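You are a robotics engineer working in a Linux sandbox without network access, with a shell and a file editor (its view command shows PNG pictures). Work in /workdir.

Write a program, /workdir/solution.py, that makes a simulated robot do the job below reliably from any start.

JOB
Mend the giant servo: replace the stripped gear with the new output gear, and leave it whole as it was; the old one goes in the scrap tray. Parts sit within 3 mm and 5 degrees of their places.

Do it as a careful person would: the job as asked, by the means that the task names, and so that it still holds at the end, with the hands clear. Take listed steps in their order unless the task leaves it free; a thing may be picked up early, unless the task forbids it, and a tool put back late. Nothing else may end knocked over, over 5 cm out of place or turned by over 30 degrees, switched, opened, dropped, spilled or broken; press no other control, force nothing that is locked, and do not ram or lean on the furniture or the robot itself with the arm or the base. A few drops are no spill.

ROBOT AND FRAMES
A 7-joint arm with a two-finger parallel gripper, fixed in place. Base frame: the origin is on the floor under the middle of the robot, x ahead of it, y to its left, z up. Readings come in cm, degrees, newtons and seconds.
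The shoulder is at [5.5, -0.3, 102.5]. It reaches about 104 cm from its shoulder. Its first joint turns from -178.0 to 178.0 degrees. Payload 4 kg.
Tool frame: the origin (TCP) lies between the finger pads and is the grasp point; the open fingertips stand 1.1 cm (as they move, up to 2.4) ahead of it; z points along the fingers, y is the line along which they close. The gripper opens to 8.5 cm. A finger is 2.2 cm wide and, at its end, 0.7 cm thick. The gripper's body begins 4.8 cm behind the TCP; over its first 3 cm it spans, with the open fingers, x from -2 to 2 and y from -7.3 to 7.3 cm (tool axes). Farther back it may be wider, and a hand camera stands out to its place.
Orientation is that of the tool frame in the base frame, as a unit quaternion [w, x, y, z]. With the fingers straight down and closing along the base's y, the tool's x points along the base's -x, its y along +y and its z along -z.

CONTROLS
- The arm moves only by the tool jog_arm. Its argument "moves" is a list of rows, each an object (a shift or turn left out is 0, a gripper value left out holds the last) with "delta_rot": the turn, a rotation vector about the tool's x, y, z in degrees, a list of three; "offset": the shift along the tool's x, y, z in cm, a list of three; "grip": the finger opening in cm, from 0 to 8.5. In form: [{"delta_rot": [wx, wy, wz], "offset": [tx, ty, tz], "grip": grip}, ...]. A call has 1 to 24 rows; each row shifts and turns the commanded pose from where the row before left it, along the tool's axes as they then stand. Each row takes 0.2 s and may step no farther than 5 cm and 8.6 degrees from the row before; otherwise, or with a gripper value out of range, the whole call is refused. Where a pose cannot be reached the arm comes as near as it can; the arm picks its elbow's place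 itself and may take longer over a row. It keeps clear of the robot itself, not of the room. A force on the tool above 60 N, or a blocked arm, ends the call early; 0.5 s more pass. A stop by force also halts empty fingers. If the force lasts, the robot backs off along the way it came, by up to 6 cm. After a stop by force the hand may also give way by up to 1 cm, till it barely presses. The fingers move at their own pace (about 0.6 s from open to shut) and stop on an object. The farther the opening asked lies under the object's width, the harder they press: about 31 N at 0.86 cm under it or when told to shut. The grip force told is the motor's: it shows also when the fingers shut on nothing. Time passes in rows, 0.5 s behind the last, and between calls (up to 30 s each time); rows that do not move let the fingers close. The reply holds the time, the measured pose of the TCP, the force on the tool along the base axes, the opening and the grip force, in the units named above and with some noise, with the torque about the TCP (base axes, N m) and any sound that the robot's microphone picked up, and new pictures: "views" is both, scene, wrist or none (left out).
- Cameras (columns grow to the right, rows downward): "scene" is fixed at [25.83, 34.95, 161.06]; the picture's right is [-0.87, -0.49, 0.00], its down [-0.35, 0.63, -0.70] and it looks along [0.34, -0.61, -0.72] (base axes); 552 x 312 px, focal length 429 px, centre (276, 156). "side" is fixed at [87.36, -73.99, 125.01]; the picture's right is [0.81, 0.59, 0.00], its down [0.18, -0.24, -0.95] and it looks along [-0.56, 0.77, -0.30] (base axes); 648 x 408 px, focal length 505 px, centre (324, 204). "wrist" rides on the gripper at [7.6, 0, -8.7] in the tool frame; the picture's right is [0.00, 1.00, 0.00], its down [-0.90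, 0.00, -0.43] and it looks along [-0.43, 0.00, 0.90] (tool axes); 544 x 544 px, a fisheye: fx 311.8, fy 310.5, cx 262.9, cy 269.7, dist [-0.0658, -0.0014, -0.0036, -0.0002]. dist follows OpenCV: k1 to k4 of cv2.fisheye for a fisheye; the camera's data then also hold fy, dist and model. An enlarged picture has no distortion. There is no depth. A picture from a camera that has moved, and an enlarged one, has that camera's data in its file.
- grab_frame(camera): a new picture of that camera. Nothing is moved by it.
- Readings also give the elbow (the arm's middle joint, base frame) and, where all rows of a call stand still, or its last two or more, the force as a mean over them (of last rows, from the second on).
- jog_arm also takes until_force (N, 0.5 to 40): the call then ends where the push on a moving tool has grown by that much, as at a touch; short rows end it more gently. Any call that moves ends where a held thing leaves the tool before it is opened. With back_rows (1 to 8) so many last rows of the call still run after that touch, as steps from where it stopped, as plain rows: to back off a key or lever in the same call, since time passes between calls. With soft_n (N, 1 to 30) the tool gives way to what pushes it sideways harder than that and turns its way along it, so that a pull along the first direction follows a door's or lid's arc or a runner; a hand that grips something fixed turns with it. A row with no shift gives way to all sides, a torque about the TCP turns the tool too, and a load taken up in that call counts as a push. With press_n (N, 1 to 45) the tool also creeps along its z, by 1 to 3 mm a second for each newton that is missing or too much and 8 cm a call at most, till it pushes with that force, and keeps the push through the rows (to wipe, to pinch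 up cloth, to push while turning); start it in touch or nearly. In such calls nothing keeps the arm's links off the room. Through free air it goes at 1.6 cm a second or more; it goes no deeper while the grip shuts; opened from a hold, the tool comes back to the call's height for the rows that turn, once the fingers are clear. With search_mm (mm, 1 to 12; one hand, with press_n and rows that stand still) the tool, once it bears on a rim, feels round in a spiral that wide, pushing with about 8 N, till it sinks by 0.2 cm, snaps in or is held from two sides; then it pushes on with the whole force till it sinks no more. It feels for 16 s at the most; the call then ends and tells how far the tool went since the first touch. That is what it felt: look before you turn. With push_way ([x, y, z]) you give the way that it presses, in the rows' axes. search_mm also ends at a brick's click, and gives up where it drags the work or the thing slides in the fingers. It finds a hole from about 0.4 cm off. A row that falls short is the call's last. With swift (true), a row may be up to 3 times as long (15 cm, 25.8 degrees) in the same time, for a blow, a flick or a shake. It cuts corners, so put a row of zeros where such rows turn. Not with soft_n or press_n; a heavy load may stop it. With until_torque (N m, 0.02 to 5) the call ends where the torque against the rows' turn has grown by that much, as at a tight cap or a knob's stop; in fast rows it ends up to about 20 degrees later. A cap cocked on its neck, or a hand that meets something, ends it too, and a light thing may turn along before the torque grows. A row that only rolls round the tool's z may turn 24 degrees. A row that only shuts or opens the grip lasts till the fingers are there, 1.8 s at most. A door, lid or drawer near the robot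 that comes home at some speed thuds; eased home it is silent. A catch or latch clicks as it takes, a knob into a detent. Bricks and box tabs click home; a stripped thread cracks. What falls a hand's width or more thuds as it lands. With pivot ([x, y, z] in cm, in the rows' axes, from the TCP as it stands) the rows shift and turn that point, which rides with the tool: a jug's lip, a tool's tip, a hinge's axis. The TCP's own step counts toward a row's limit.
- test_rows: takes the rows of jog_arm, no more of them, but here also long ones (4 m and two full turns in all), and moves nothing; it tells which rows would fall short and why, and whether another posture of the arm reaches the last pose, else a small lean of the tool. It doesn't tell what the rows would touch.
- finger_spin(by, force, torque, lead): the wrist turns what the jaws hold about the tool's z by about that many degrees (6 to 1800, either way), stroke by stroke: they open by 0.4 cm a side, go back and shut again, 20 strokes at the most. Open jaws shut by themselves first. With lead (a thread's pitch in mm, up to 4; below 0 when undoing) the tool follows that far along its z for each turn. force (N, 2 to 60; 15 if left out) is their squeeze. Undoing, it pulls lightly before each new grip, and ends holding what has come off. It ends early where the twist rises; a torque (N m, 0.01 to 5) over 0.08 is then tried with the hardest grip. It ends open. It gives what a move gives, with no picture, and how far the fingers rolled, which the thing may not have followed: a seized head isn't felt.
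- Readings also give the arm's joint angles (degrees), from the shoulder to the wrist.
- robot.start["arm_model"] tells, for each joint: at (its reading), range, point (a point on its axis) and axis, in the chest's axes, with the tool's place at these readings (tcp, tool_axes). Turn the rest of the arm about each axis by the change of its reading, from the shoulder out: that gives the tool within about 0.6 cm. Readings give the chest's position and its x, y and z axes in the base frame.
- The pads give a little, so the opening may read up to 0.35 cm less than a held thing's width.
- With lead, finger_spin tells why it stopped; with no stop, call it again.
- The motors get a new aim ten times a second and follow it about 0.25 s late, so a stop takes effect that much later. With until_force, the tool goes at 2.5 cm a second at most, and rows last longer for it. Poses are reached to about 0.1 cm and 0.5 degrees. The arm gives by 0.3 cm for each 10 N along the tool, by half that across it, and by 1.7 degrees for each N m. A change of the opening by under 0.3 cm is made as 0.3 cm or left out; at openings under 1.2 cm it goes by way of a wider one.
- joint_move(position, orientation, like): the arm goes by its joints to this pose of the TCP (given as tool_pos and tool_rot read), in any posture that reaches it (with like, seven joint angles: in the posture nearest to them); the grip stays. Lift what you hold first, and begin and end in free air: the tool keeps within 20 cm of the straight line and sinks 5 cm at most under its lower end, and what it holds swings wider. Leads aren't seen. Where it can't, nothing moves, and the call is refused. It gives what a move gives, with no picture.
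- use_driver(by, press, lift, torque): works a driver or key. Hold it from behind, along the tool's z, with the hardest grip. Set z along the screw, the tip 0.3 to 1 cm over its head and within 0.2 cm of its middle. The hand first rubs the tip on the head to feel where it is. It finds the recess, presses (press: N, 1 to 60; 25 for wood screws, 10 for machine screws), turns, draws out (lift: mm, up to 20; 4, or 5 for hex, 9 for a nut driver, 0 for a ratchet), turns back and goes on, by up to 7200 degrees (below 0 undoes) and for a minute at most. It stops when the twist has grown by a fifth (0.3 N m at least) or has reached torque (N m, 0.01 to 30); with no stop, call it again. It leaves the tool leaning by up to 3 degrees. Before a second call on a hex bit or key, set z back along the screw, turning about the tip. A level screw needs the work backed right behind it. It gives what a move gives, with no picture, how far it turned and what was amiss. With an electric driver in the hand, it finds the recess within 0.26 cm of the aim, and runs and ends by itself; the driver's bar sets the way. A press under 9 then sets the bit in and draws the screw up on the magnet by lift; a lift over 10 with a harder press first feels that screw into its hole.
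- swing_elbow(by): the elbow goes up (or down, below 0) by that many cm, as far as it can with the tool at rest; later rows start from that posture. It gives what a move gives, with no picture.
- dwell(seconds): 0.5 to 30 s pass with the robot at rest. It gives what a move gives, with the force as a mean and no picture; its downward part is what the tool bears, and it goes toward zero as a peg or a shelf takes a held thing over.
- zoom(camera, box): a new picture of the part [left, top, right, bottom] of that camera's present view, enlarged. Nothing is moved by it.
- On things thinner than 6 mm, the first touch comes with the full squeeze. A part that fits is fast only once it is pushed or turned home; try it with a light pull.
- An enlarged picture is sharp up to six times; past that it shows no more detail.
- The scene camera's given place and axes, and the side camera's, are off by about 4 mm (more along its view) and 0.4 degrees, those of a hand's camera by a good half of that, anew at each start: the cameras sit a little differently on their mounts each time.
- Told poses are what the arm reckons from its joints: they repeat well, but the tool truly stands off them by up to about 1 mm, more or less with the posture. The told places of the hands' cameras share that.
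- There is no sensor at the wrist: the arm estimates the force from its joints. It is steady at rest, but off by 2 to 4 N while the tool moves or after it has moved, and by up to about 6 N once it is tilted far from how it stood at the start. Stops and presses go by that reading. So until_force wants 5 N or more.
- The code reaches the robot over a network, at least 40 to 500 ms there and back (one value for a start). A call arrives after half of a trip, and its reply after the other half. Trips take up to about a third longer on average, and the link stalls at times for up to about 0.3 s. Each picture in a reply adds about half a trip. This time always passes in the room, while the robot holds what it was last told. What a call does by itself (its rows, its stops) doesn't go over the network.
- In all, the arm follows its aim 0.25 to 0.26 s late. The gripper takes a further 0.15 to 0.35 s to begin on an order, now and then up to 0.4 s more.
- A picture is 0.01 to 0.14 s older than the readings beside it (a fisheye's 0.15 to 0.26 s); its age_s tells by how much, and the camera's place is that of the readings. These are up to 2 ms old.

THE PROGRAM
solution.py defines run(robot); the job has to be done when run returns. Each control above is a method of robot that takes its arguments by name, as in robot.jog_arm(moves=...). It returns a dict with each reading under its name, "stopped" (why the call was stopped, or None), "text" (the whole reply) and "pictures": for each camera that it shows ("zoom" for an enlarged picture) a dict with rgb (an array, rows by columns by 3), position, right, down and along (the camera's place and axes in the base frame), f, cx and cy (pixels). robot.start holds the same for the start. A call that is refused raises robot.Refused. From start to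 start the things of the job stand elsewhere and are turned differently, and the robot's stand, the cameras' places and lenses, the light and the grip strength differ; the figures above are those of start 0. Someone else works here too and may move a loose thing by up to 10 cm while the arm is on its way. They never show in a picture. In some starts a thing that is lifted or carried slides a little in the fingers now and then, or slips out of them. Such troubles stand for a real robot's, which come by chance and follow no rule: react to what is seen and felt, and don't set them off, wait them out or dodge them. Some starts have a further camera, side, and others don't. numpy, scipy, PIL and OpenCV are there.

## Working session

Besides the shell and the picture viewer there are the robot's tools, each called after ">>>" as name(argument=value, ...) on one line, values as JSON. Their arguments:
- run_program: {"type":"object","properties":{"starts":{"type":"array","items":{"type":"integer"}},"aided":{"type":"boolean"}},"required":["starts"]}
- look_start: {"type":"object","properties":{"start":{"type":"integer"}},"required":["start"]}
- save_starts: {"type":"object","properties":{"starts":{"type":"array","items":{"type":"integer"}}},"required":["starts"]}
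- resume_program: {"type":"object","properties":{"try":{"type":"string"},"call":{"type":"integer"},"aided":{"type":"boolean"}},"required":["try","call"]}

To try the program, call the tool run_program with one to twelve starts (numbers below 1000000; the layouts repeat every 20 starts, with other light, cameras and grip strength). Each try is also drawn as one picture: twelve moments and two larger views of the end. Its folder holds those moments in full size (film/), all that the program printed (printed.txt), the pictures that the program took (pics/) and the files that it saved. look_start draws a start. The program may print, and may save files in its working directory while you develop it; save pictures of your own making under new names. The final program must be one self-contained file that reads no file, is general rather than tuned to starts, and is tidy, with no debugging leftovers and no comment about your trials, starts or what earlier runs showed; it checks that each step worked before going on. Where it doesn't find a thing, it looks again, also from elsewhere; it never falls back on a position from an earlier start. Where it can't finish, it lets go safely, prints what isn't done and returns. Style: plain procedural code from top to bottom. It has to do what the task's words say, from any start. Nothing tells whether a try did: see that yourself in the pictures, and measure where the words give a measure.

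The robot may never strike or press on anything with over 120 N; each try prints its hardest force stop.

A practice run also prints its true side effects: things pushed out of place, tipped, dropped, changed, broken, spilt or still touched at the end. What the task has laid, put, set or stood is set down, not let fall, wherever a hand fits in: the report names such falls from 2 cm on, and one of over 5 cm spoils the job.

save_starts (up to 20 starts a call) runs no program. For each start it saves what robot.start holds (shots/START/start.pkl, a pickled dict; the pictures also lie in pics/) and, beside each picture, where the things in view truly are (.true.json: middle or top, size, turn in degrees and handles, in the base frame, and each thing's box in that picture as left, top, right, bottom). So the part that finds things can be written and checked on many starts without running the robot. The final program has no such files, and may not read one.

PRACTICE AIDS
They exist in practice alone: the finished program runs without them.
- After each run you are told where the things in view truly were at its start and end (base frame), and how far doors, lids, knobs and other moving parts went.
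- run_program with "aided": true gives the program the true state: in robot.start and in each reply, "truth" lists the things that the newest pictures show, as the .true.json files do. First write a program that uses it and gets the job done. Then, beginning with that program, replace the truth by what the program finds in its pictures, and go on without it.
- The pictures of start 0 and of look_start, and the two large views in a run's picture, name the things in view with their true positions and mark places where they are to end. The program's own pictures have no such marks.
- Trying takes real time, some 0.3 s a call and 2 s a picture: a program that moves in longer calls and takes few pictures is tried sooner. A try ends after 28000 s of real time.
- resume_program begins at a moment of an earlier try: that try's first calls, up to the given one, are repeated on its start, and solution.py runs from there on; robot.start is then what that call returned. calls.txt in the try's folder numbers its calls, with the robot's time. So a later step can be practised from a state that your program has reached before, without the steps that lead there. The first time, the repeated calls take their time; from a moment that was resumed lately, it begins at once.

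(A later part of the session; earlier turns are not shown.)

```bash
cd /workdir && cat src/60_looking.py src/70_planning.py
```

```text
# ---------------------------------------------------------------- looking with the hand's camera

PAD_GIVE = 0.2


def servo_shape(job, omit=None):
    """The servo with the parts that are on it, in its own frame."""
    return joined([(BASE, pose())] + [(THINGS[name]["shape"], job["seats"][name]) for name in sorted(job["mounted"] - {omit})])


def camera_at(job, T):
    return T @ job["mount"] @ job["camera_fix"]


def look(job, point=None, half=0.0, at=None):
    """A picture of what lies within half of a point, or the whole view, for measuring the thing named by at."""
    tool = tool_pose(job)
    if point is None:
        pic = dict(job["robot"].grab_frame(camera="wrist")["pictures"]["wrist"])
    else:
        Q = apply(inv(camera_at(job, tool)), point)
        size = np.array(job["lens"]["rgb"].shape[1::-1])
        r = np.clip(1.1 * job["lens"]["f"] * np.arctan(half / norm(Q)), 40, size.min() / 2)
        centre = np.clip(project(job["lens"], Q), r, size - r)
        frame = [int(v) for v in (*(centre - r), *(centre + r))]
        pic = dict(job["robot"].zoom(camera="wrist", box=frame)["pictures"]["zoom"])
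    solids = placed(hand_solids(job["reading"]["finger_gap"] - PAD_GIVE), tool)
    if job["held"] not in (None, at):
        solids += solids_of(job["held"], tool @ job["in_hand"])
    if at != "servo":
        solids += surroundings(job, at)["solids"]
    pic.update(camera=told_camera(pic) @ job["camera_fix"], wood=job["wood"], bench=job["bench"])
    pic["blockers"] = placed(solids, inv(pic["camera"]))
    return pic


def survey(job):
    """Take the whole view, and note where it shows bare bench and where it shows anything else."""
    pic = look(job)
    wood, shown = top_view(pic, job["grid"], "wood")
    job["clutter"][shown] = wood[shown] < 0.5
    job["once_bare"] |= ~job["clutter"]
    return pic


def in_tray(job, point):
    return "tray" in job["at"] and np.abs(apply(inv(job["at"]["tray"]), point)[:2]).max() < 3.2


def resting_places(job, name):
    """The map's grid, lifted to where the middle of a thing would be if it lay on what is known to be there."""
    tops = [footprint(job, [solid]) * (solid[1][:, 2].max() - job["bench"]) for solid in surroundings(job, name)["solids"]]
    return job["grid"] + (np.max(tops, axis=0) * (name != "tray") + middle_of(THINGS[name]["shape"])[2])[..., None] * UP


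def note(job, name, X):
    """Keep the pose at which a thing was seen, of its like-looking turns the one nearest to how it was."""
    former = job["at"].get(name, X)[:3, 0]
    job["at"][name] = max(around(X, rz=range(0, 360, THINGS[name]["period"])), key=lambda Y: Y[:3, 0] @ former)
    job["lost"].discard(name)


def miss(job, name):
    job["lost"].add(name)
    job["mounted"].discard(name)


def examine(job, name):
    """Look closely whether a thing is where it should be. Notes and returns its pose, or notes it as lost."""
    thing, X = THINGS[name], job["at"][name]
    pic = look(job, centre_of(name, X), thing["radius"] + 2, name)
    Y, score = recognise_tray([pic], centre_of(name, X)) if name == "tray" else track(pic, name, X)
    unmoved = norm(centre_of(name, Y) - centre_of(name, X)) < 0.5 and between(Y[:3, 2], X[:3, 2]) < 15
    if score < thing["sure"] - 0.22 * unmoved:
        miss(job, name)
        return None
    note(job, name, Y)
    return job["at"][name]


def overview(job, point, turned=0, distance=30):
    """A pose from which the hand's camera sees the bench round a point."""
    return aimed(job, point, turn("z", bearing(job, point) + turned) @ DOWN, distance)


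def look_round(job, point, distance, half=None, at=None):
    """Pictures from three sides of a point: of what lies within half of it, or else whole views."""
    pics = []
    for turned in np.array([100, 0, -100]) * np.copysign(1, job["reading"]["joint angles"][6]):
        view = overview(job, point, turned, distance)
        travel(job, view, None if job["held"] else 8.5)
        if distance > 25:
            untwist(job, view)
        pics.append(look(job, point, half, at) if half else survey(job))
    return pics


def odds_of(job, name, near):
    """For each cell of the map, how likely a thing last seen near a point is to lie there."""
    distance = norm((job["grid"] - near)[..., :2], axis=2)
    if name in job["at"]:
        odds = ramp(-distance, -24, -4) * (0.5 + 0.5 * cv2.blur(job["once_bare"].astype(np.float32), (9, 9)))
    else:
        odds = ramp(-distance, -36, -10)
    for other in loose_things(job, name):
        if THINGS[other]["tint"] == THINGS[name]["tint"]:
            odds *= 1 - 0.7 * cv2.dilate(footprint(job, solids_of(other, job["at"][other])), np.ones((5, 5)))
    return odds


def find(job, name):
    """Search for a thing round where it was last, then from elsewhere, and look at each likely place from all sides."""
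    thing, near = THINGS[name], np.r_[job["at"].get(name, job["servo"])[:2, 3], job["bench"]]
    miss(job, name)
    for attempt, (x, y) in enumerate([(0, 0), (-7, 0), (7, 0), (0, 7), (0, -7)]):
        wide = look_round(job, near + job["servo"][:3, :3] @ [x, y, 0], 15 if job["held"] else 28)
        fits = []
        for place in likely_places(wide, name, resting_places(job, name), odds_of(job, name, near))[:3 + attempt]:
            if name == "tray":
                fits.append(recognise_tray(wide, place))
            else:
                fits.append(recognise(look_round(job, place, 14 + attempt, thing["radius"] + 2.5, name), name, place))
            if fits[-1][1] > thing["sure"] - 0.1 * (name != "tray"):
                break
        X, score = max(fits, key=lambda fit: fit[1], default=(None, 0))
        if score > thing["sure"] - 0.18 - 0.04 * attempt:
            return note(job, name, X)
    raise RuntimeError(f"the {name} is nowhere to be seen")


def check_servo(job):
    """The servo's pose as the camera sees it from here, which cancels the arm's own small errors."""
    pic = look(job, apply(job["servo"], [0, -1, 3]), 8, "servo")
    X, share = settle([pic], servo_shape(job), [job["servo"]], [0.15, 0.15, 0.1, 0.15, 0.15, 0.3], 0.2)[0]
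    return X if share > 0.45 else job["servo"]


def check_grip(job):
    """Measure how the held thing sits in the fingers and tell whether it was seen there."""
    name, tool = job["held"], tool_pose(job)
    thing, X = THINGS[name], tool @ job["in_hand"]
    X, share = in_fingers(look(job, centre_of(name, X), thing["radius"] + 0.8, name), name, X, tool)
    if share < 0.4:
        return False
    H = inv(tool) @ X
    if name in ("arm", "cover") and abs(H[1, 1]) > 0.99:
        # Flat pads hold flat sides square, which the picture shows less surely than the top face.
        top = pose([0, 0, 2 * middle_of(thing["shape"])[2]])
        H = H @ top @ pose(R=turn("x", np.degrees(np.arctan(H[1, 2] / H[1, 1])))) @ inv(top)
    job["in_hand"] = H
    return True


def fit_servo(job, X):
    """A close picture of the closed servo, its pose there if it stands within a centimetre of X, and the share found."""
    pic, shape = look(job, apply(X, [0, -1, 4]), 8.5, "servo"), servo_shape(job)
    steps = np.arange(-1.2, 1.3, 0.3)
    guesses = likeliest([pic], shape, around(X, x=steps, y=steps, z=[-0.6, 0, 0.6], rz=[-3, 0, 3]), 0.3, 6)
    return (pic, *settle([pic], shape, guesses, [0.4, 0.4, 0.6, 0.5, 0.5, 3], 0.3)[0])


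def locate_servo(job):
    """Find the servo in the fixed cameras' pictures, or else by looking about, and then from above."""
    found = [search_servo(dict(pic, camera=told_camera(pic)), job["bench"]) for pic in job["robot"].start["pictures"].values()]
    places = [X[:3, 3] for X, score in sorted(found, key=lambda f: -f[1]) if score > 0.04]
    places += [np.r_[(job["shoulder"] + turn("z", a) @ [56, 0, 0])[:2], job["bench"]] for a in (0, -25, -50, 25, 50)]
    for place in places:
        untwist(job, overview(job, place))
        travel(job, overview(job, place))
        pic = look(job, at="servo")
        X, score = search_servo(pic, job["bench"])
        if score > 0.15:
            _, X, share = fit_servo(job, X)
            if share > 0.45:
                job["servo"], job["wood"] = levelled(X), wood_colour(pic, X)
                job["grid"] = level_grid(np.r_[X[:2, 3], job["bench"]], 36, MAP_STEP)
                job["clutter"] = np.ones(job["grid"].shape[:2], bool)
                job["once_bare"] = ~job["clutter"]
                return
    raise RuntimeError("the servo is nowhere to be seen")


def calibrate(job):
    """Fit the servo's pose and the camera's true seat on the hand to views from three sides and one touch."""
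    centre = apply(job["servo"], [0, 0, 4])
    pics, seen = [], []
    for turned in (70, -70, 0):
        travel(job, overview(job, centre, turned, 15))
        pic, X, share = fit_servo(job, job["servo"])
        if share > 0.45:
            pics.append(pic)
            seen.append(inv(pic["camera"]) @ X)
    if len(pics) < 2:
        raise RuntimeError("the servo could not be measured")
    marks = patch((-4, 4), (-3, 3), (1, 9), (2, 2, 2))
    spread = np.array([0.4, 0.4, 0.4, 0.3, 0.3, 0.3, 2, 2, 2, 0.1, 0.1, 3])

    def misfit(x):
        views = [inv(pic["camera"] @ twist(x[:6])) @ job["servo"] @ twist(x[6:]) for pic in pics]
        return np.r_[np.ravel([apply(A, marks) - apply(B, marks) for A, B in zip(views, seen)]) / 0.1, x / spread]

    servo = levelled(job["servo"] @ twist(least_squares(misfit, np.zeros(12)).x[6:]))
    contact = pose(apply(servo, [-1.8, 0, COVER_TOP + fingertips(0)]), turn("z", bearing(job, centre)) @ DOWN)
    set_fingers(job, 0)
    if not (travel(job, raised(contact, 1.8)) and touch(job, raised(contact, -1.5))):
        raise RuntimeError("the servo's cover was not felt where it was seen")
    job["servo"], spread[8] = raised(servo, tool_pose(job)[2, 3] - contact[2, 3]), 0.01
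    move(job, raised(tool_pose(job), 4))
    x = least_squares(misfit, np.zeros(12)).x
    job["camera_fix"], job["servo"] = twist(x[:6]), levelled(job["servo"] @ twist(x[6:]))
    job["bench"] = job["grid"][..., 2] = job["servo"][2, 3]
# ---------------------------------------------------------------- planning grips, places and ways

MAP_STEP = 0.25
LOW_THINGS, SMALL_THINGS, BULKY_THINGS = 3.5, 5.0, 13.0


def loose_things(job, omit):
    return sorted(set(job["at"]) - job["mounted"] - job["lost"] - {omit, job["held"]})


def surroundings(job, omit):
    """All that is known to stand on the bench, but for one thing."""
    return joined([(servo_shape(job, omit), job["servo"])]
                  + [(THINGS[name]["shape"], job["at"][name]) for name in loose_things(job, omit)])


def footprint(job, solids):
    return shadow(solids, job["servo"][:3, 3] + 1e4 * UP, job["grid"])


def bulky(clutter):
    return cv2.morphologyEx(clutter, cv2.MORPH_OPEN, np.ones((int(7 / MAP_STEP),) * 2))


def obstacles(job, omit):
    """The surroundings, with a map of how high the other, unknown things on the bench are taken to be."""
    known = cv2.dilate(footprint(job, surroundings(job, None)["solids"]), np.ones((9, 9)))
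    unknown = cv2.medianBlur((job["clutter"] & (known == 0)).astype(np.uint8), 3)
    scene = surroundings(job, omit)
    scene["marks"] = np.vstack([scene["edges"][:, :3], corners_of(scene["solids"])])
    scene["skyline"] = np.maximum(SMALL_THINGS * unknown, BULKY_THINGS * bulky(unknown)).astype(np.float32)
    return scene


def room_for(solids, T, scene):
    """How far solids that ride on the tool stay from the known things."""
    return min(clearance(apply(T, corners_of(solids)), scene["solids"]), clearance(apply(inv(T), scene["marks"]), solids))


def heights(job, solids, T, scene):
    """How high the corners of solids on the tool are over the bench, and how high the unknown things under them."""
    points = apply(T, corners_of(solids)) - job["grid"][0, 0]
    return points[:, 2], sample(scene["skyline"], points[None, :, :2] / MAP_STEP)[0]


def carrying_levels(job, way):
    """Heights of the tool along a way that keep the held thing low but clear of everything."""
    scene, levels = obstacles(job, job["held"]), []
    solids = hand_solids(job["width"]) + CAMERA_AND_WRIST + solids_of(job["held"], job["in_hand"])
    for X in way:
        own, others = heights(job, solids, X, scene)
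        X = raised(X, max((np.maximum(others, LOW_THINGS) - own).max(), min(way[0][2, 3], way[-1][2, 3]) - X[2, 3]))
        while room_for(solids, X, scene) < 1.2:
            X = raised(X, 0.5)
        levels.append(X[2, 3])
    levels[0], levels[-1] = max(levels[0], way[0][2, 3]), max(levels[-1], way[-1][2, 3])
    spacing = np.arange(len(way))
    levels = (levels - 2.0 * np.maximum(abs(spacing - spacing[:, None]) - 1, 0)).max(1)
    return np.minimum(np.maximum.accumulate(levels), np.maximum.accumulate(levels[::-1])[::-1])


def cheapest(options, cost):
    """Of (price, option) pairs, the least sum of price and further cost, and its option (None if all cost infinity)."""
    least, choice = np.inf, None
    for price, option in sorted(options, key=lambda pair: pair[0]):
        if price >= least:
            break
        total = price + cost(option)
        if total < least:
            least, choice = total, option
    return least, choice


def hand_cost(job, T, opening, scene):
    """How awkward it is to bring the hand to a pose along its fingers; infinite where it cannot be done."""
    wrist = abs(posture(job, T)[-1])
    if wrist > 160 or not all(within_reach(job, X) for X in (T, backed(T, HOVER), raised(T, 3))):
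        return np.inf
    hand = hand_solids(opening) + CAMERA_AND_WRIST
    own, others = heights(job, hand, T, scene)
    if own.min() < 0.1 or heights(job, CAMERA_AND_WRIST, T, scene)[0].min() < 2.5:
        return np.inf
    room = min(room_for(hand, X, scene) for X in (T, backed(T, 2)))
    if room < 0.1:
        return np.inf
    overlap = 0.15 * np.maximum(np.minimum(others, SMALL_THINGS) - own, 0) + 0.02 * np.maximum(others - own, 0)
    return 3 * ramp(-room, -1, -0.1) + (wrist / 120) ** 2 + overlap.sum()


def upright_grips(name):
    """Priced ways to take a thing that stands about upright: the tool's pose in its frame, and its width there."""
    thing, is_round = THINGS[name], "gear" in name
    x, z = thing["tips"]
    stances = [(0, 0)] + [(lean, -0.5 * np.sign(lean) * is_round) for lean in (-22, -11, 11, 22)]
    stances += [(0, -0.45), (0, 0.45)] * is_round
    options = []
    for spin, (lean, shift) in product(range(0, 360, 15 if is_round else 180), stances):
        tips = pose([x + shift, 0, z + 1.1 * np.sin(np.radians(abs(lean)))], turn("y", lean) @ DOWN)
        G = pose(R=turn("z", spin)) @ backed(tips, fingertips(thing["width"]))
        options.append((abs(lean) / 5 + 2 * abs(shift), (G, thing["width"])))
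    return options


def side_grips(name, X):
    """Priced ways to take a thing that lies any way up. Best are those that let the hand stand it upright afterwards."""
    options, own, floor = [], THINGS[name]["shape"]["edges"][:, :3], underside(name, X)
    top = UP if name == "old gear" else X[:3, 2]
    for (point, direction, width), sign in product(THINGS[name]["sides"], (1, -1)):
        across = sign * X[:3, :3] @ direction
        if abs(across[2]) > 0.6:
            continue
        fingers = hand_solids(width + 0.3)
        price = 8 * abs(across[2]) + 12 * abs(direction[2]) + norm(point[:2])
        for lean, depth, shift in product(range(-60, 61, 6), (0.9, 0.6, 0.35, 0.1, -0.3), (0, -0.35, 0.35, -0.7, 0.7)):
            along = turn(across, lean) @ unit(across * across[2] - UP)
            tips = pose(apply(X, point), np.c_[np.cross(across, along), across, along]) @ pose([shift, 0, depth])
            G = inv(X) @ backed(tips, fingertips(width))
            if ((depth > 0 or direction[2]) and apply(X @ G, corners_of(fingers))[:, 2].min() > floor + 0.12
                    and clearance(apply(inv(G), own), fingers) > 0.05):
                options.append((price + between(-along, top) / 8 + abs(shift) + 4 * (0.9 - depth) ** 2, (G, width)))
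    return options


def loose_grips(name, X):
    """Priced ways to pinch a thing in a tight spot from above, regardless of its faces; it will turn as the fingers shut."""
    own, options = apply(X, THINGS[name]["shape"]["edges"][:, :3]), []
    for yaw, shift, rise in product(range(0, 360, 10), (0, -0.4, 0.4), (0.15, 0.7)):
        tips = pose([*centre_of(name, X)[:2], underside(name, X) + rise], turn("z", yaw) @ DOWN) @ pose([shift, 0, 0])
        x, y, _ = apply(inv(tips), own).T
        low, high = y[abs(x) < 1.3].min(), y[abs(x) < 1.3].max()
        if high - low < 7.5:
            G = inv(X) @ tips @ pose([0, (low + high) / 2, -fingertips(1)])
            options.append((high - low + 2 * abs(shift) + 3 * rise, (G, high - low)))
    return options


def plan_seat(job, name, H, opening, scene):
    """The seat on the servo of a part held as H, spun as suits the hand if it is a gear; or None."""
    seats = around(job["seats"][name], rz=range(0, 360, 10) if "gear" in name else [0])
    return cheapest([(0, seat) for seat in seats], lambda seat: hand_cost(job, job["servo"] @ seat @ inv(H), opening, scene))[1]


def plan_grip(job, name):
    """The best grip on a thing as it lies, unlike those that failed: the tool's pose in its frame, width and opening."""
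    X, scene, tool = job["at"][name], obstacles(job, name), tool_pose(job)
    marks = corners_of(solids_of(name, raised(X, 0.1)))

    def cost(grip):
        G, width, opening = grip
        T = X @ G
        awkward = hand_cost(job, T, opening, scene)
        if awkward == np.inf:
            return awkward
        awkward += 4 * sum(shift < 1.5 and angle < 25 for shift, angle in (apart(T, bad) for bad in job["failed"]))
        awkward += 4 * np.mean(~in_sight(marks, camera_at(job, backed(T, HOVER))[:3, 3], scene["solids"]))
        if "gear" not in name and tilt_of(X) < 45 and plan_seat(job, name, inv(G), width + 1.2, scene) is None:
            awkward += 5
        return awkward + apart(T, tool)[1] / 200 + between(-T[:3, 2], UP) / 60

    def best(options):
        return cheapest([(price + extra, (G, width, min(width + play, 8.5))) for price, (G, width) in options
                         for play, extra in ((2.0, 0), (0.9, 3))], cost)[1]

    return (best(upright_grips(name)) if tilt_of(X) < 45 else None) or best(side_grips(name, X)) or best(loose_grips(name, X))


def plan_release(job, spots):
    """The tool's pose that stands the held thing on one of the priced spots as near to upright as may be, and the spot."""
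    name, H, tool = job["held"], job["in_hand"], tool_pose(job)
    scene, fingers = obstacles(job, name), corners_of(hand_solids(job["width"]))
    upright, options = H[:3, :3].T if abs(H[1, 2]) < 0.4 else DOWN, []
    for lean, yaw in product(range(-180, 180, 5), range(0, 360, 15)):
        T = pose(R=turn("z", heading(job["servo"][:3, 0]) + yaw) @ upright @ turn("y", lean))
        if T[2, 2] < -0.48:
            low, tilt = underside(name, T @ H), tilt_of(T @ H)
            fall = max(0.0, low - apply(T, fingers)[:, 2].min() + 0.15)
            T[:3, 3] = -np.r_[centre_of(name, T @ H)[:2], low - fall]
            price = min(tilt, 25 if name == "old gear" else 180) / 4 + between(-T[:3, 2], UP) / 30 + 2 * fall
            options += [(price + apart(T, tool)[1] / 90 + extra, (pose(spot) @ T, spot)) for extra, spot in spots]
    return cheapest(options, lambda option: hand_cost(job, option[0], job["width"] + 1.2, scene))[1]


def room_in(clutter):
    """How far each cell of the map is from the nearest clutter."""
    return cv2.distanceTransform(np.pad(1 - clutter, 1), cv2.DIST_L2, 5)[1:-1, 1:-1] * MAP_STEP


def free_spots(job):
    """Priced bare spots for the held thing: best are roomy ones near the servo, in easy reach, far from bulky things."""
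    name, grid = job["held"], job["grid"]
    clutter = cv2.medianBlur(job["clutter"].astype(np.uint8), 3)
    room = room_in(clutter)
    for other in loose_things(job, name):
        distance = norm((grid - centre_of(other, job["at"][other]))[..., :2], axis=2)
        room = np.minimum(room, distance - max(THINGS[other]["radius"], 3.5))
    reach = norm((grid - job["shoulder"])[..., :2], axis=2)
    price = (norm((grid - job["servo"][:3, 3])[..., :2], axis=2) / 6 + 2 * np.maximum(5.5 - room, 0)
             + np.maximum(11 - room_in(bulky(clutter)), 0) + np.maximum(abs(reach - 52) - 10, 0))
    price[room < max(THINGS[name]["radius"] + 0.3, 3)] = np.inf
    spots = []
    while len(spots) < 8 and np.isfinite(price.min()):
        spots.append((price.min(), grid.reshape(-1, 3)[price.argmin()]))
        price[norm(grid - spots[-1][1], axis=2) < 4] = np.inf
    return spots
```

```bash
cd /workdir && cat src/80_handling.py src/90_job.py; cat dev/build.sh dev/wrap.py dev/drop.py dev/ed.py
```

```text
# ---------------------------------------------------------------- taking and putting

def open_and_withdraw(job, opening):
    """Let go, and draw the hand back along its fingers."""
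    if job["held"]:
        job["at"][job["held"]] = tool_pose(job) @ job["in_hand"]
    job["held"] = None
    set_fingers(job, opening)
    move(job, backed(tool_pose(job), HOVER), 1.5)


def approach(job, name):
    """Bring the open hand over a thing and see it again from there. Returns the grip for it, or None."""
    for _ in range(4):
        if name in job["lost"]:
            find(job, name)
        X, grip = job["at"][name], plan_grip(job, name)
        if grip is None:
            job["lost"].add(name)
            return None
        G, _, opening = grip
        Y = examine(job, name) if travel(job, backed(X @ G, HOVER), opening) else None
        if Y is None:
            job["failed"].append(X @ G)
        elif np.all(apart(X, Y) < np.array([0.8, 10])):
            return grip
    return None


def pick_up(job, name):
    """One attempt to take a thing up, off the shaft or the bench; tells whether it is in the hand."""
    grip = approach(job, name)
    if grip is None:
        return False
    X, (G, width, opening) = job["at"][name], grip
    if move(job, backed(X @ G, 3), 2.0) and move(job, X @ G, 0.5, until_force=8):
        set_fingers(job, 0)
    tool, gap = tool_pose(job), job["reading"]["finger_gap"]
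    if (width - 0.3 if tilt_of(X) < 45 else 0.25) < gap < width + 0.3:
        job.update(held=name, width=min(width, gap + 0.3), in_hand=inv(tool) @ X)
        job["mounted"].discard(name)
        on_servo = underside(name, X) > job["bench"] + 4
        free = raised(tool, max(job["bench"] + SHAFT_TOP + 0.8 - underside(name, X), 1.5)) if on_servo else backed(tool, 2.5)
        if move(job, free, 0.5, until_force=30):
            return True
        job["lost"].add(name)
    if job["held"] or name not in job["lost"]:
        job["failed"].append(X @ G)
    open_and_withdraw(job, opening)
    return False


def put_down(job, spots):
    """Stand the held thing on one of the priced spots by feel, and tell whether it stands there."""
    for height in (3.0, 1.5):
        plan = plan_release(job, spots)
        if plan is None:
            return False
        T, spot = plan
        spots = [(0, spot)]
        if not travel(job, raised(T, height)):
            break
        if height > 2:
            margin = 0.6 if check_grip(job) else 1.3
    else:
        touch(job, raised(T, -1))
        if job["held"] and tool_pose(job)[2, 3] < T[2, 3] + margin:
            open_and_withdraw(job, job["width"] + 1.2)
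            return True
    if job["held"]:
        job["clutter"] |= norm((job["grid"] - spot)[..., :2], axis=2) < 2
        move(job, raised(tool_pose(job), 3), 1.5)
    return False


def set_aside(job):
    """Stand the held thing on a free spot of the bench, and tell whether it got there."""
    for _ in range(5):
        if put_down(job, free_spots(job)):
            return True
        if job["held"]:
            travel(job, overview(job, job["servo"][:3, 3], 0, 20))
        if not job["held"]:
            return False
        survey(job)
    raise RuntimeError(f"there is no room for the {job['held']}")


def line_up(job, seat, rise):
    """Bring the held part right over its seat by sight. Returns the tool's pose for the seat, or None."""
    for _ in range(2):
        if not check_grip(job):
            return None
        T = check_servo(job) @ seat @ inv(job["in_hand"])
        off = apart(tool_pose(job), raised(T, rise))
        for _ in range(3):
            if not move(job, raised(T, rise), 1.0):
                return None
            if norm((T - tool_pose(job))[:2, 3]) < 0.04:
                break
        if off[0] < 0.15 and off[1] < 1.5:
            break
    return T


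def put_on(job):
    """Lower the held part over the shaft and let go of it there; tells whether it went on."""
    name, opening = job["held"], job["width"] + 1.2
    seat = plan_seat(job, name, job["in_hand"], opening, obstacles(job, name))
    if seat is None:
        return False
    clear = SHAFT_TOP + 0.5 - seat[2, 3]
    if not travel(job, raised(job["servo"] @ seat @ inv(job["in_hand"]), clear + 1.2)):
        return False
    for nudge in ((0, 0), (0, 0), (0.09, 0), (-0.09, 0), (0, 0.09), (0, -0.09)):
        T = line_up(job, pose([*nudge, 0]) @ seat, clear - THINGS[name]["mouth"])
        if T is None:
            break
        touch(job, raised(T, -0.4))
        if not job["held"]:
            break
        if tool_pose(job)[2, 3] - T[2, 3] < 0.55:
            open_and_withdraw(job, opening)
            job["mounted"].add(name)
            return True
        if not move(job, raised(T, clear - THINGS[name]["mouth"]), 0.5):
            break
    if job["held"]:
        move(job, raised(tool_pose(job), clear), 1.0)
    return False


def misfit_of(job, name):
    """How far a part stands beside and above its seat, and how far it is turned; None if it is not seen there."""
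    seat = check_servo(job) @ job["seats"][name]
    X = examine(job, name)
    if X is None:
        return None
    top = [0, 0, 2 * middle_of(THINGS[name]["shape"])[2]]
    shift = apply(X, top) - apply(seat, top)
    period = THINGS[name]["period"]
    yaw = 0.0 if "gear" in name else (heading(X[:3, 0]) - heading(seat[:3, 0]) + period / 2) % period - period / 2
    return np.array([norm(shift[:2]), shift[2], abs(yaw), tilt_of(X)])


def press_home(job, name):
    """Press a part that rests on its seat with the fingertips, harder and harder, and tell whether it clicked."""
    gap = 1.3 if name == "cover" else 0.0
    top = job["servo"] @ job["seats"][name] @ pose([0, 0, 2 * middle_of(THINGS[name]["shape"])[2] + fingertips(gap)])
    T = min((top @ pose(R=turn("z", spin) @ DOWN) for spin in (0, 180)), key=lambda T: apart(T, tool_pose(job))[1])
    job["clicked"] = False
    if travel(job, raised(T, 1.5), gap) and touch(job, raised(T, -0.6)) and tool_pose(job)[2, 3] < T[2, 3] + 0.5:
        for force in range(14, 40, 4):
            if not job["clicked"]:
                jog(job, [STILL] * 6, press_n=force)
    move(job, raised(T, 1), 0.5)
    move(job, raised(T, 3), 1.0)
    set_fingers(job, THINGS[name]["width"] + 2)
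    return job["clicked"]
# ---------------------------------------------------------------- the job

ATTEMPTS = 14


def take_stock(job):
    """Find and measure the servo, note how its arm stands, and find the new gear and the tray."""
    locate_servo(job)
    calibrate(job)
    for name in job["mounted"]:
        job["at"][name] = job["servo"] @ job["seats"][name]
    set_fingers(job, 8.5)
    arm = examine(job, "arm")
    if arm is not None:
        job["seats"]["arm"][:3, :3] = levelled(inv(job["servo"]) @ arm)[:3, :3]
    find(job, "tray")
    find(job, "new gear")


def take_off(job, name):
    for _ in range(ATTEMPTS):
        if pick_up(job, name) and set_aside(job):
            return
        if name in job["lost"]:
            find(job, name)
            X = job["at"][name]
            if underside(name, X) < job["bench"] + 0.3 and norm(centre_of(name, X) - job["at"]["new gear"][:3, 3]) > 8:
                return
    raise RuntimeError(f"the {name} did not come off")


def check_tray(job):
    """See where the tray stands, and tell whether that is where it was."""
    before = job["at"]["tray"]
    if examine(job, "tray") is None:
        find(job, "tray")
    return apart(before, job["at"]["tray"])[0] < 1


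def lies_in_tray(job, name):
    """Look whether a thing lies in the tray."""
    check_tray(job)
    if name in job["lost"] or examine(job, name) is None:
        find(job, name)
    return in_tray(job, centre_of(name, job["at"][name]))


def scrap(job, name):
    """Stand a thing in the tray, and see that it is there."""
    for _ in range(ATTEMPTS):
        if job["held"] or pick_up(job, name):
            above = aimed(job, apply(job["at"]["tray"], [0, 0, 8]), levelled(tool_pose(job))[:3, :3] @ DOWN)
            if travel(job, above) and check_tray(job) and job["held"]:
                put_down(job, [(0, apply(job["at"]["tray"], TRAY_FLOOR * UP))])
        if not job["held"] and lies_in_tray(job, name):
            return
    raise RuntimeError(f"the {name} did not get into the tray")


def keep_in_tray(job, name):
    travel(job, overview(job, job["at"]["tray"][:3, 3], 0, 14))
    if not lies_in_tray(job, name):
        scrap(job, name)


def fit(job, name):
    """Put a part on the servo, see that it sits right, and press it home if it is of the kind that clicks."""
    for _ in range(ATTEMPTS):
        if not pick_up(job, name):
            continue
        if not (tilt_of(job["at"][name]) < 45 and check_grip(job) and put_on(job)):
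            if job["held"]:
                set_aside(job)
            miss(job, name)
            continue
        misfit = misfit_of(job, name)
        if misfit is None or np.any(misfit > [0.25, 0.5, 3, 7]):
            continue
        if "gear" not in name:
            if not press_home(job, name):
                continue
            misfit = misfit_of(job, name)
        if misfit is not None and np.all(misfit < [0.2, 0.25, 3.5, 7]):
            return
    raise RuntimeError(f"the {name} did not go home")


def clear_away(job):
    """Put down what the hand still holds and lift the hand clear."""
    if job["held"]:
        try:
            set_aside(job)
        except RuntimeError:
            touch(job, pose([*tool_pose(job)[:2, 3], job["bench"]], tool_pose(job)[:3, :3]))
            open_and_withdraw(job, job["width"] + 1.2)
    tool = tool_pose(job)
    move(job, aimed(job, np.r_[tool[:2, 3], max(tool[2, 3], job["bench"] + 22)], tool[:3, :3]))


def new_job(robot):
    """All that the program knows, as it stands at the start."""
    start, arm = robot.start, robot.start["arm_model"]
    joints = np.array([arm["point"][1], arm["point"][3], arm["point"][5], arm["tcp"]])
    gear_seat = pose([SHAFT, 0, 6.3])
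    job = dict(
        robot=robot, reading=start, lens=start["pictures"]["wrist"], camera_fix=pose(), wood=None,
        shoulder=np.array(start["chest position"]) + [*arm["point"][0][:2], joints[0, 2]],
        links=norm(np.diff(joints, axis=0), axis=1), bench=86.0,
        seats={"old gear": gear_seat, "new gear": gear_seat, "cover": pose([0, 0, 5]), "arm": pose([SHAFT, 0, 8.1], turn("z", 90))},
        mounted={"old gear", "cover", "arm"}, at={}, lost=set(), failed=[], held=None, clicked=False)
    job["mount"] = inv(tool_pose(job)) @ told_camera(job["lens"])
    return job


def run(robot):
    job = new_job(robot)
    steps = [("find the parts", take_stock),
             ("take the arm off", take_off, "arm"),
             ("take the cover off", take_off, "cover"),
             ("put the stripped gear in the scrap tray", scrap, "old gear"),
             ("fit the new gear", fit, "new gear"),
             ("put the cover back", fit, "cover"),
             ("put the arm back", fit, "arm"),
             ("see that the stripped gear is still in the tray", keep_in_tray, "old gear")]
    for done, (_, step, *part) in enumerate(steps):
        try:
            job["failed"] = []
            step(job, *part)
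        except (RuntimeError, robot.Refused) as trouble:
            print(f"Stopped, because {trouble}. Not done: {', '.join(step[0] for step in steps[done:])}.")
            break
    else:
        print("The servo is mended and closed, and the stripped gear is in the scrap tray.")
    clear_away(job)
#!/bin/bash
cd /workdir
python3 - "$@" <<'P'
import glob,sys
s="\n\n".join(open(f).read() for f in sorted(glob.glob('src/*.py')))
for extra in sys.argv[1:]: s+=open(f'dev/{extra}.py').read()
open('solution.py','w').write(s); compile(s,'solution.py','exec'); print(len(s.splitlines()),'lines')
P


# ======== development wrapper (never part of the final file)
import pickle as _pk, time as _tm, traceback as _tb
_J = []
_N, _P, _S = [], [], dict(depth=0, truth={}, last=None)
_NAMES = {"new gear": "output gear", "old gear": "stripped gear", "arm": "output arm", "cover": "gear cover", "tray": "scrap tray"}
def _say(*a): _N.append("  " * _S["depth"] + " ".join(str(x) for x in a))
def _r(v, n=2): return np.round(np.asarray(v, float), n).tolist()
def _px(X): return f"{_r(X[:3, 3])} h{heading(X[:3, 0]):.1f} t{tilt_of(X):.1f}"
def _tr(name, X):
    a = _S["truth"].get(_NAMES[name])
    if not a: return ""
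    return f" TRUE d{_r(centre_of(name, X) - a['centre'])} dyaw{wrap(heading(X[:3, 0]) - a['yaw'] - (90 if name == 'arm' else 0)):.0f} tilt{a['tilt']}"
class _Robot:
    def __init__(s, r): s.r, s.start, s.Refused, s.n = r, r.start, r.Refused, 0
    def __getattr__(s, k):
        def call(**kw):
            r = getattr(s.r, k)(**kw); s.n += 1
            if "pictures" in r and r["pictures"] and "truth" in r:
                _S["truth"] = {**_S["truth"], **{a["name"]: a for a in r["truth"] if "centre" in a}}
            if "joint angles" in r and s.n > 1: _J.append(r["joint angles"])
            if k in ("joint_move", "swing_elbow") and s.n > 1: _say("UNTWIST", k, r["joint angles"])
            if k == "jog_arm":
                ex = [l[:150] for l in r["text"].split("\n") if not l.startswith(("t:", "tool_", "ft_force", "wrist_t", "finger_gap", "grip_force", "joint", "elbow", "chest", "mean", "stopped in", "truth"))]
                if ex or r["stopped"] or "press_n" in kw:
                    st = r["stopped"] or ""
                    _say(f"#{s.n} t{r['t']}", r["tool_pos"], "F", r["ft_force"], "gap", r["finger_gap"], kw.get("press_n", ""), "TOUCH" if "as much as was asked" in st else st[:200], ex or "")
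            return r
        return call
def _hook(name, after=None, before=None):
    f = globals()[name]
    def g(*a, **k):
        if before:
            _say(before(*a, **k)); _S["depth"] += 1
        try: out = f(*a, **k)
        finally:
            if before: _S["depth"] -= 1
        if after:
            m = after(out, *a, **k)
            if m: _say(m)
        return out
    globals()[name] = g
def _keep(pic, job, point=None, half=0, at=None):
    _P.append(dict({k: v for k, v in pic.items() if k != "rgb"}, jpg=cv2.imencode(".jpg", pic["rgb"][:, :, ::-1], [1, 96])[1], at=at, tool=tool_pose(job), truth=_S["truth"], fits=[], call=job["robot"].n,
                   gap=job["reading"]["finger_gap"], known=dict(job["at"])))
def _fit(out, pics, shape, *a):
    if _P: _P[-1]["fits"].append((out[0][0], out[0][1]))
def _best(): return f"p{len(_P) - 1} share " + (f"{_P[-1]['fits'][0][1]:.2f}/{_P[-1]['fits'][-1][1]:.2f}" if _P[-1]["fits"] else "-")
def _track(out, pic, name, X): _S["rec"] = out; _P[-1]["fits"].append(out); _P[-1]["guess"] = X; _S["filled"] = filled([pic], name, out[0])
def _tray(out, pics, centre): _S["rec"] = out; _P[-1]["fits"].append(out); return f"tray {out[1]:.2f} {_px(out[0])}" + _tr("tray", out[0]) if len(pics) > 1 else None
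def _rec(out, pics, name, centre):
    _P[-1]["guess"] = centre
    for p in _P[-3:]: p["fits"].append(out)
    return f"recognise {name} p{len(_P) - 1} score {out[1]:.2f} fill {filled(pics, name, out[0]):.2f} from {_r(centre - centre_of(name, out[0]), 1)} S{_r(apply(inv(_S['job']['servo']), centre_of(name, out[0])), 1)} t{tilt_of(out[0]):.0f}" + _tr(name, out[0])
_hook("recognise", _rec); _hook("track", _track); _hook("recognise_tray", _tray); _hook("in_fingers", lambda out, *a: _P[-1].update(guess=a[2:]) or _P[-1]["fits"].append(out))
_hook("look", _keep); _hook("settle", _fit)
_hook("examine", lambda Y, job, name: f"examine {name} {_best()} fill {_S.pop('filled', -1):.2f} " + (f"NONE {_px(_S['rec'][0])}" + _tr(name, _S['rec'][0]) if Y is None else _px(Y) + _tr(name, Y)))
_hook("check_grip", lambda ok, job: f"grip {ok} {_best()} H {_r(job['in_hand'][:3, 3])} z{_r(job['in_hand'][:3, 2])}" + _tr(job["held"], tool_pose(job) @ job["in_hand"]))
_hook("check_servo", lambda X, job: f"servo {_best()} shaft {_r(apply(X, [SHAFT, 0, 9]) - apply(job['servo'], [SHAFT, 0, 9]))}")
_hook("fit_servo", lambda o, job, X: f"fit_servo {_best()} {_px(o[1])}")
_hook("calibrate", lambda o, job: f"calibrated {_px(job['servo'])} fix {_r(job['camera_fix'][:3, 3])} {_r(rotvec(job['camera_fix'][:3, :3]))}")
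_hook("misfit_of", lambda o, job, name: f"misfit {name} {None if o is None else _r(o)}")
_hook("plan_grip", lambda o, job, name, *a: "plan_grip None" if o is None else f"plan_grip {name} w{o[1]} o{o[2]:.1f} tilt {tilt_of(job['at'][name]):.0f} lean {tilt_of(job['at'][name] @ o[0] @ pose(R=DOWN)):.0f} post {_r(posture(job, job['at'][name] @ o[0]), 0)}")
_hook("plan_release", lambda o, job, spots: "plan_release None" if o is None else f"plan_release S{_r(apply(inv(job['servo']), o[1]), 1)} z {o[0][2, 3]:.2f} tilt {tilt_of(o[0] @ job['in_hand']):.0f} lean {tilt_of(o[0] @ pose(R=DOWN)):.0f}")
_hook("line_up", lambda T, job, *a: "line_up " + ("None" if T is None else f"T {_r(T[:3, 3])} off {_r((tool_pose(job) - T)[:2, 3])}"))
_hook("lose", lambda o, job: f"LOST {job['lost']} at S{_r(apply(inv(job['servo']), job['reading']['tool_pos']), 1)} t{job['reading']['t']}")
_hook("travel", lambda ok, job, T, *a: None if ok or job["lost"] & {_S.get("was")} else f"TRAVEL FAILED {_r(apart(tool_pose(job), T))} joints {job['reading']['joint angles']} post {_r(posture(job, T), 0)}")
for _n in ("find", "pick_up", "set_aside", "put_on", "press_home", "take_off", "scrap", "fit"):
    _hook(_n, (lambda n: lambda out, *a: None if out in (None, True) else f"-> {n} {out}")(_n), (lambda n: lambda job, *a: f"{n} {' '.join(a)} #{job['robot'].n} t{job['reading']['t']}")(_n))
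_new_job = new_job
def new_job(robot):
    _S["job"] = _new_job(robot); return _S["job"]
_run = run
def run(robot):
    t0 = _tm.process_time()
    try: _run(_Robot(robot))
    except Exception: _say(_tb.format_exc()); print(_tb.format_exc()[-600:])
    finally:
        job = _S["job"]
        _say("cpu", round(_tm.process_time() - t0), "t", job["reading"]["t"], "pics", len(_P), "calls", job["robot"].n, "j2min", np.min(_J, 0)[1], "j3max", np.abs(_J).max(0)[2], "j6max", np.abs(_J).max(0)[5])
        open("notes.txt", "w").write("\n".join(_N) + "\n")
        _pk.dump(dict(pics=_P, job={k: v for k, v in job.items() if k not in ("robot", "reading", "lens")}), open("log.pkl", "wb"))


# ======== development only: let go of held things at random moments, to exercise the recovery
import random as _rnd
_R = _rnd.Random(_tm.time()); _D = dict(n={})
_follow0 = follow
def follow(job, poses, **options):
    name = job["held"]
    if name and len(poses) > 6 and not options and _D["n"].get(name, 0) < DROPS.get(name, 0) and _R.random() < 0.6 and apart(poses[0], poses[-1])[0] > 6:
        _D["n"][name] = _D["n"].get(name, 0) + 1
        ks = [k for k in range(2, len(poses)) if poses[k][2, 3] > max(P[2, 3] for P in poses) - 2.5] or [len(poses) - 1]
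        k = _R.choice(ks)
        extra = poses[k] @ pose(R=turn("y", _R.uniform(-15, 15)) @ turn("x", _R.uniform(-15, 15)))
        if _follow0(job, poses[:k + 1] + [raised(extra, 1.0)]):
            _say("INJECTED DROP")
            job["robot"].jog_arm(moves=[{"grip": job["width"] + 1.0}]); jog(job, [{"grip": 0.0}, STILL])
            if job["held"]: _say("still held")
        return False
    return _follow0(job, poses, **options)
DROPS = {"arm": 2, "cover": 2, "old gear": 1, "new gear": 1}
def sub(f,a,b):
    f='/workdir/src/'+f; s=open(f).read(); assert s.count(a)==1,(f,a,s.count(a)); open(f,'w').write(s.replace(a,b))
def func(f,name,new):
    import re
    f='/workdir/src/'+f; s=open(f).read()
    m=re.search(r'^def '+name+r'\(.*?(?=^\S|\Z)',s[s.index('def '+name+'('):].replace('\ndef ','\n\x00def '),re.S|re.M)
    i=s.index('def '+name+'('); rest=s[i:]
    m=re.search(r'\n\n\n(?=\S)',rest); j=i+(m.start()+1 if m else len(rest))
    open(f,'w').write(s[:i]+new.strip('\n')+'\n'+s[j:] if new.strip() else s[:i]+s[j+2:])
```

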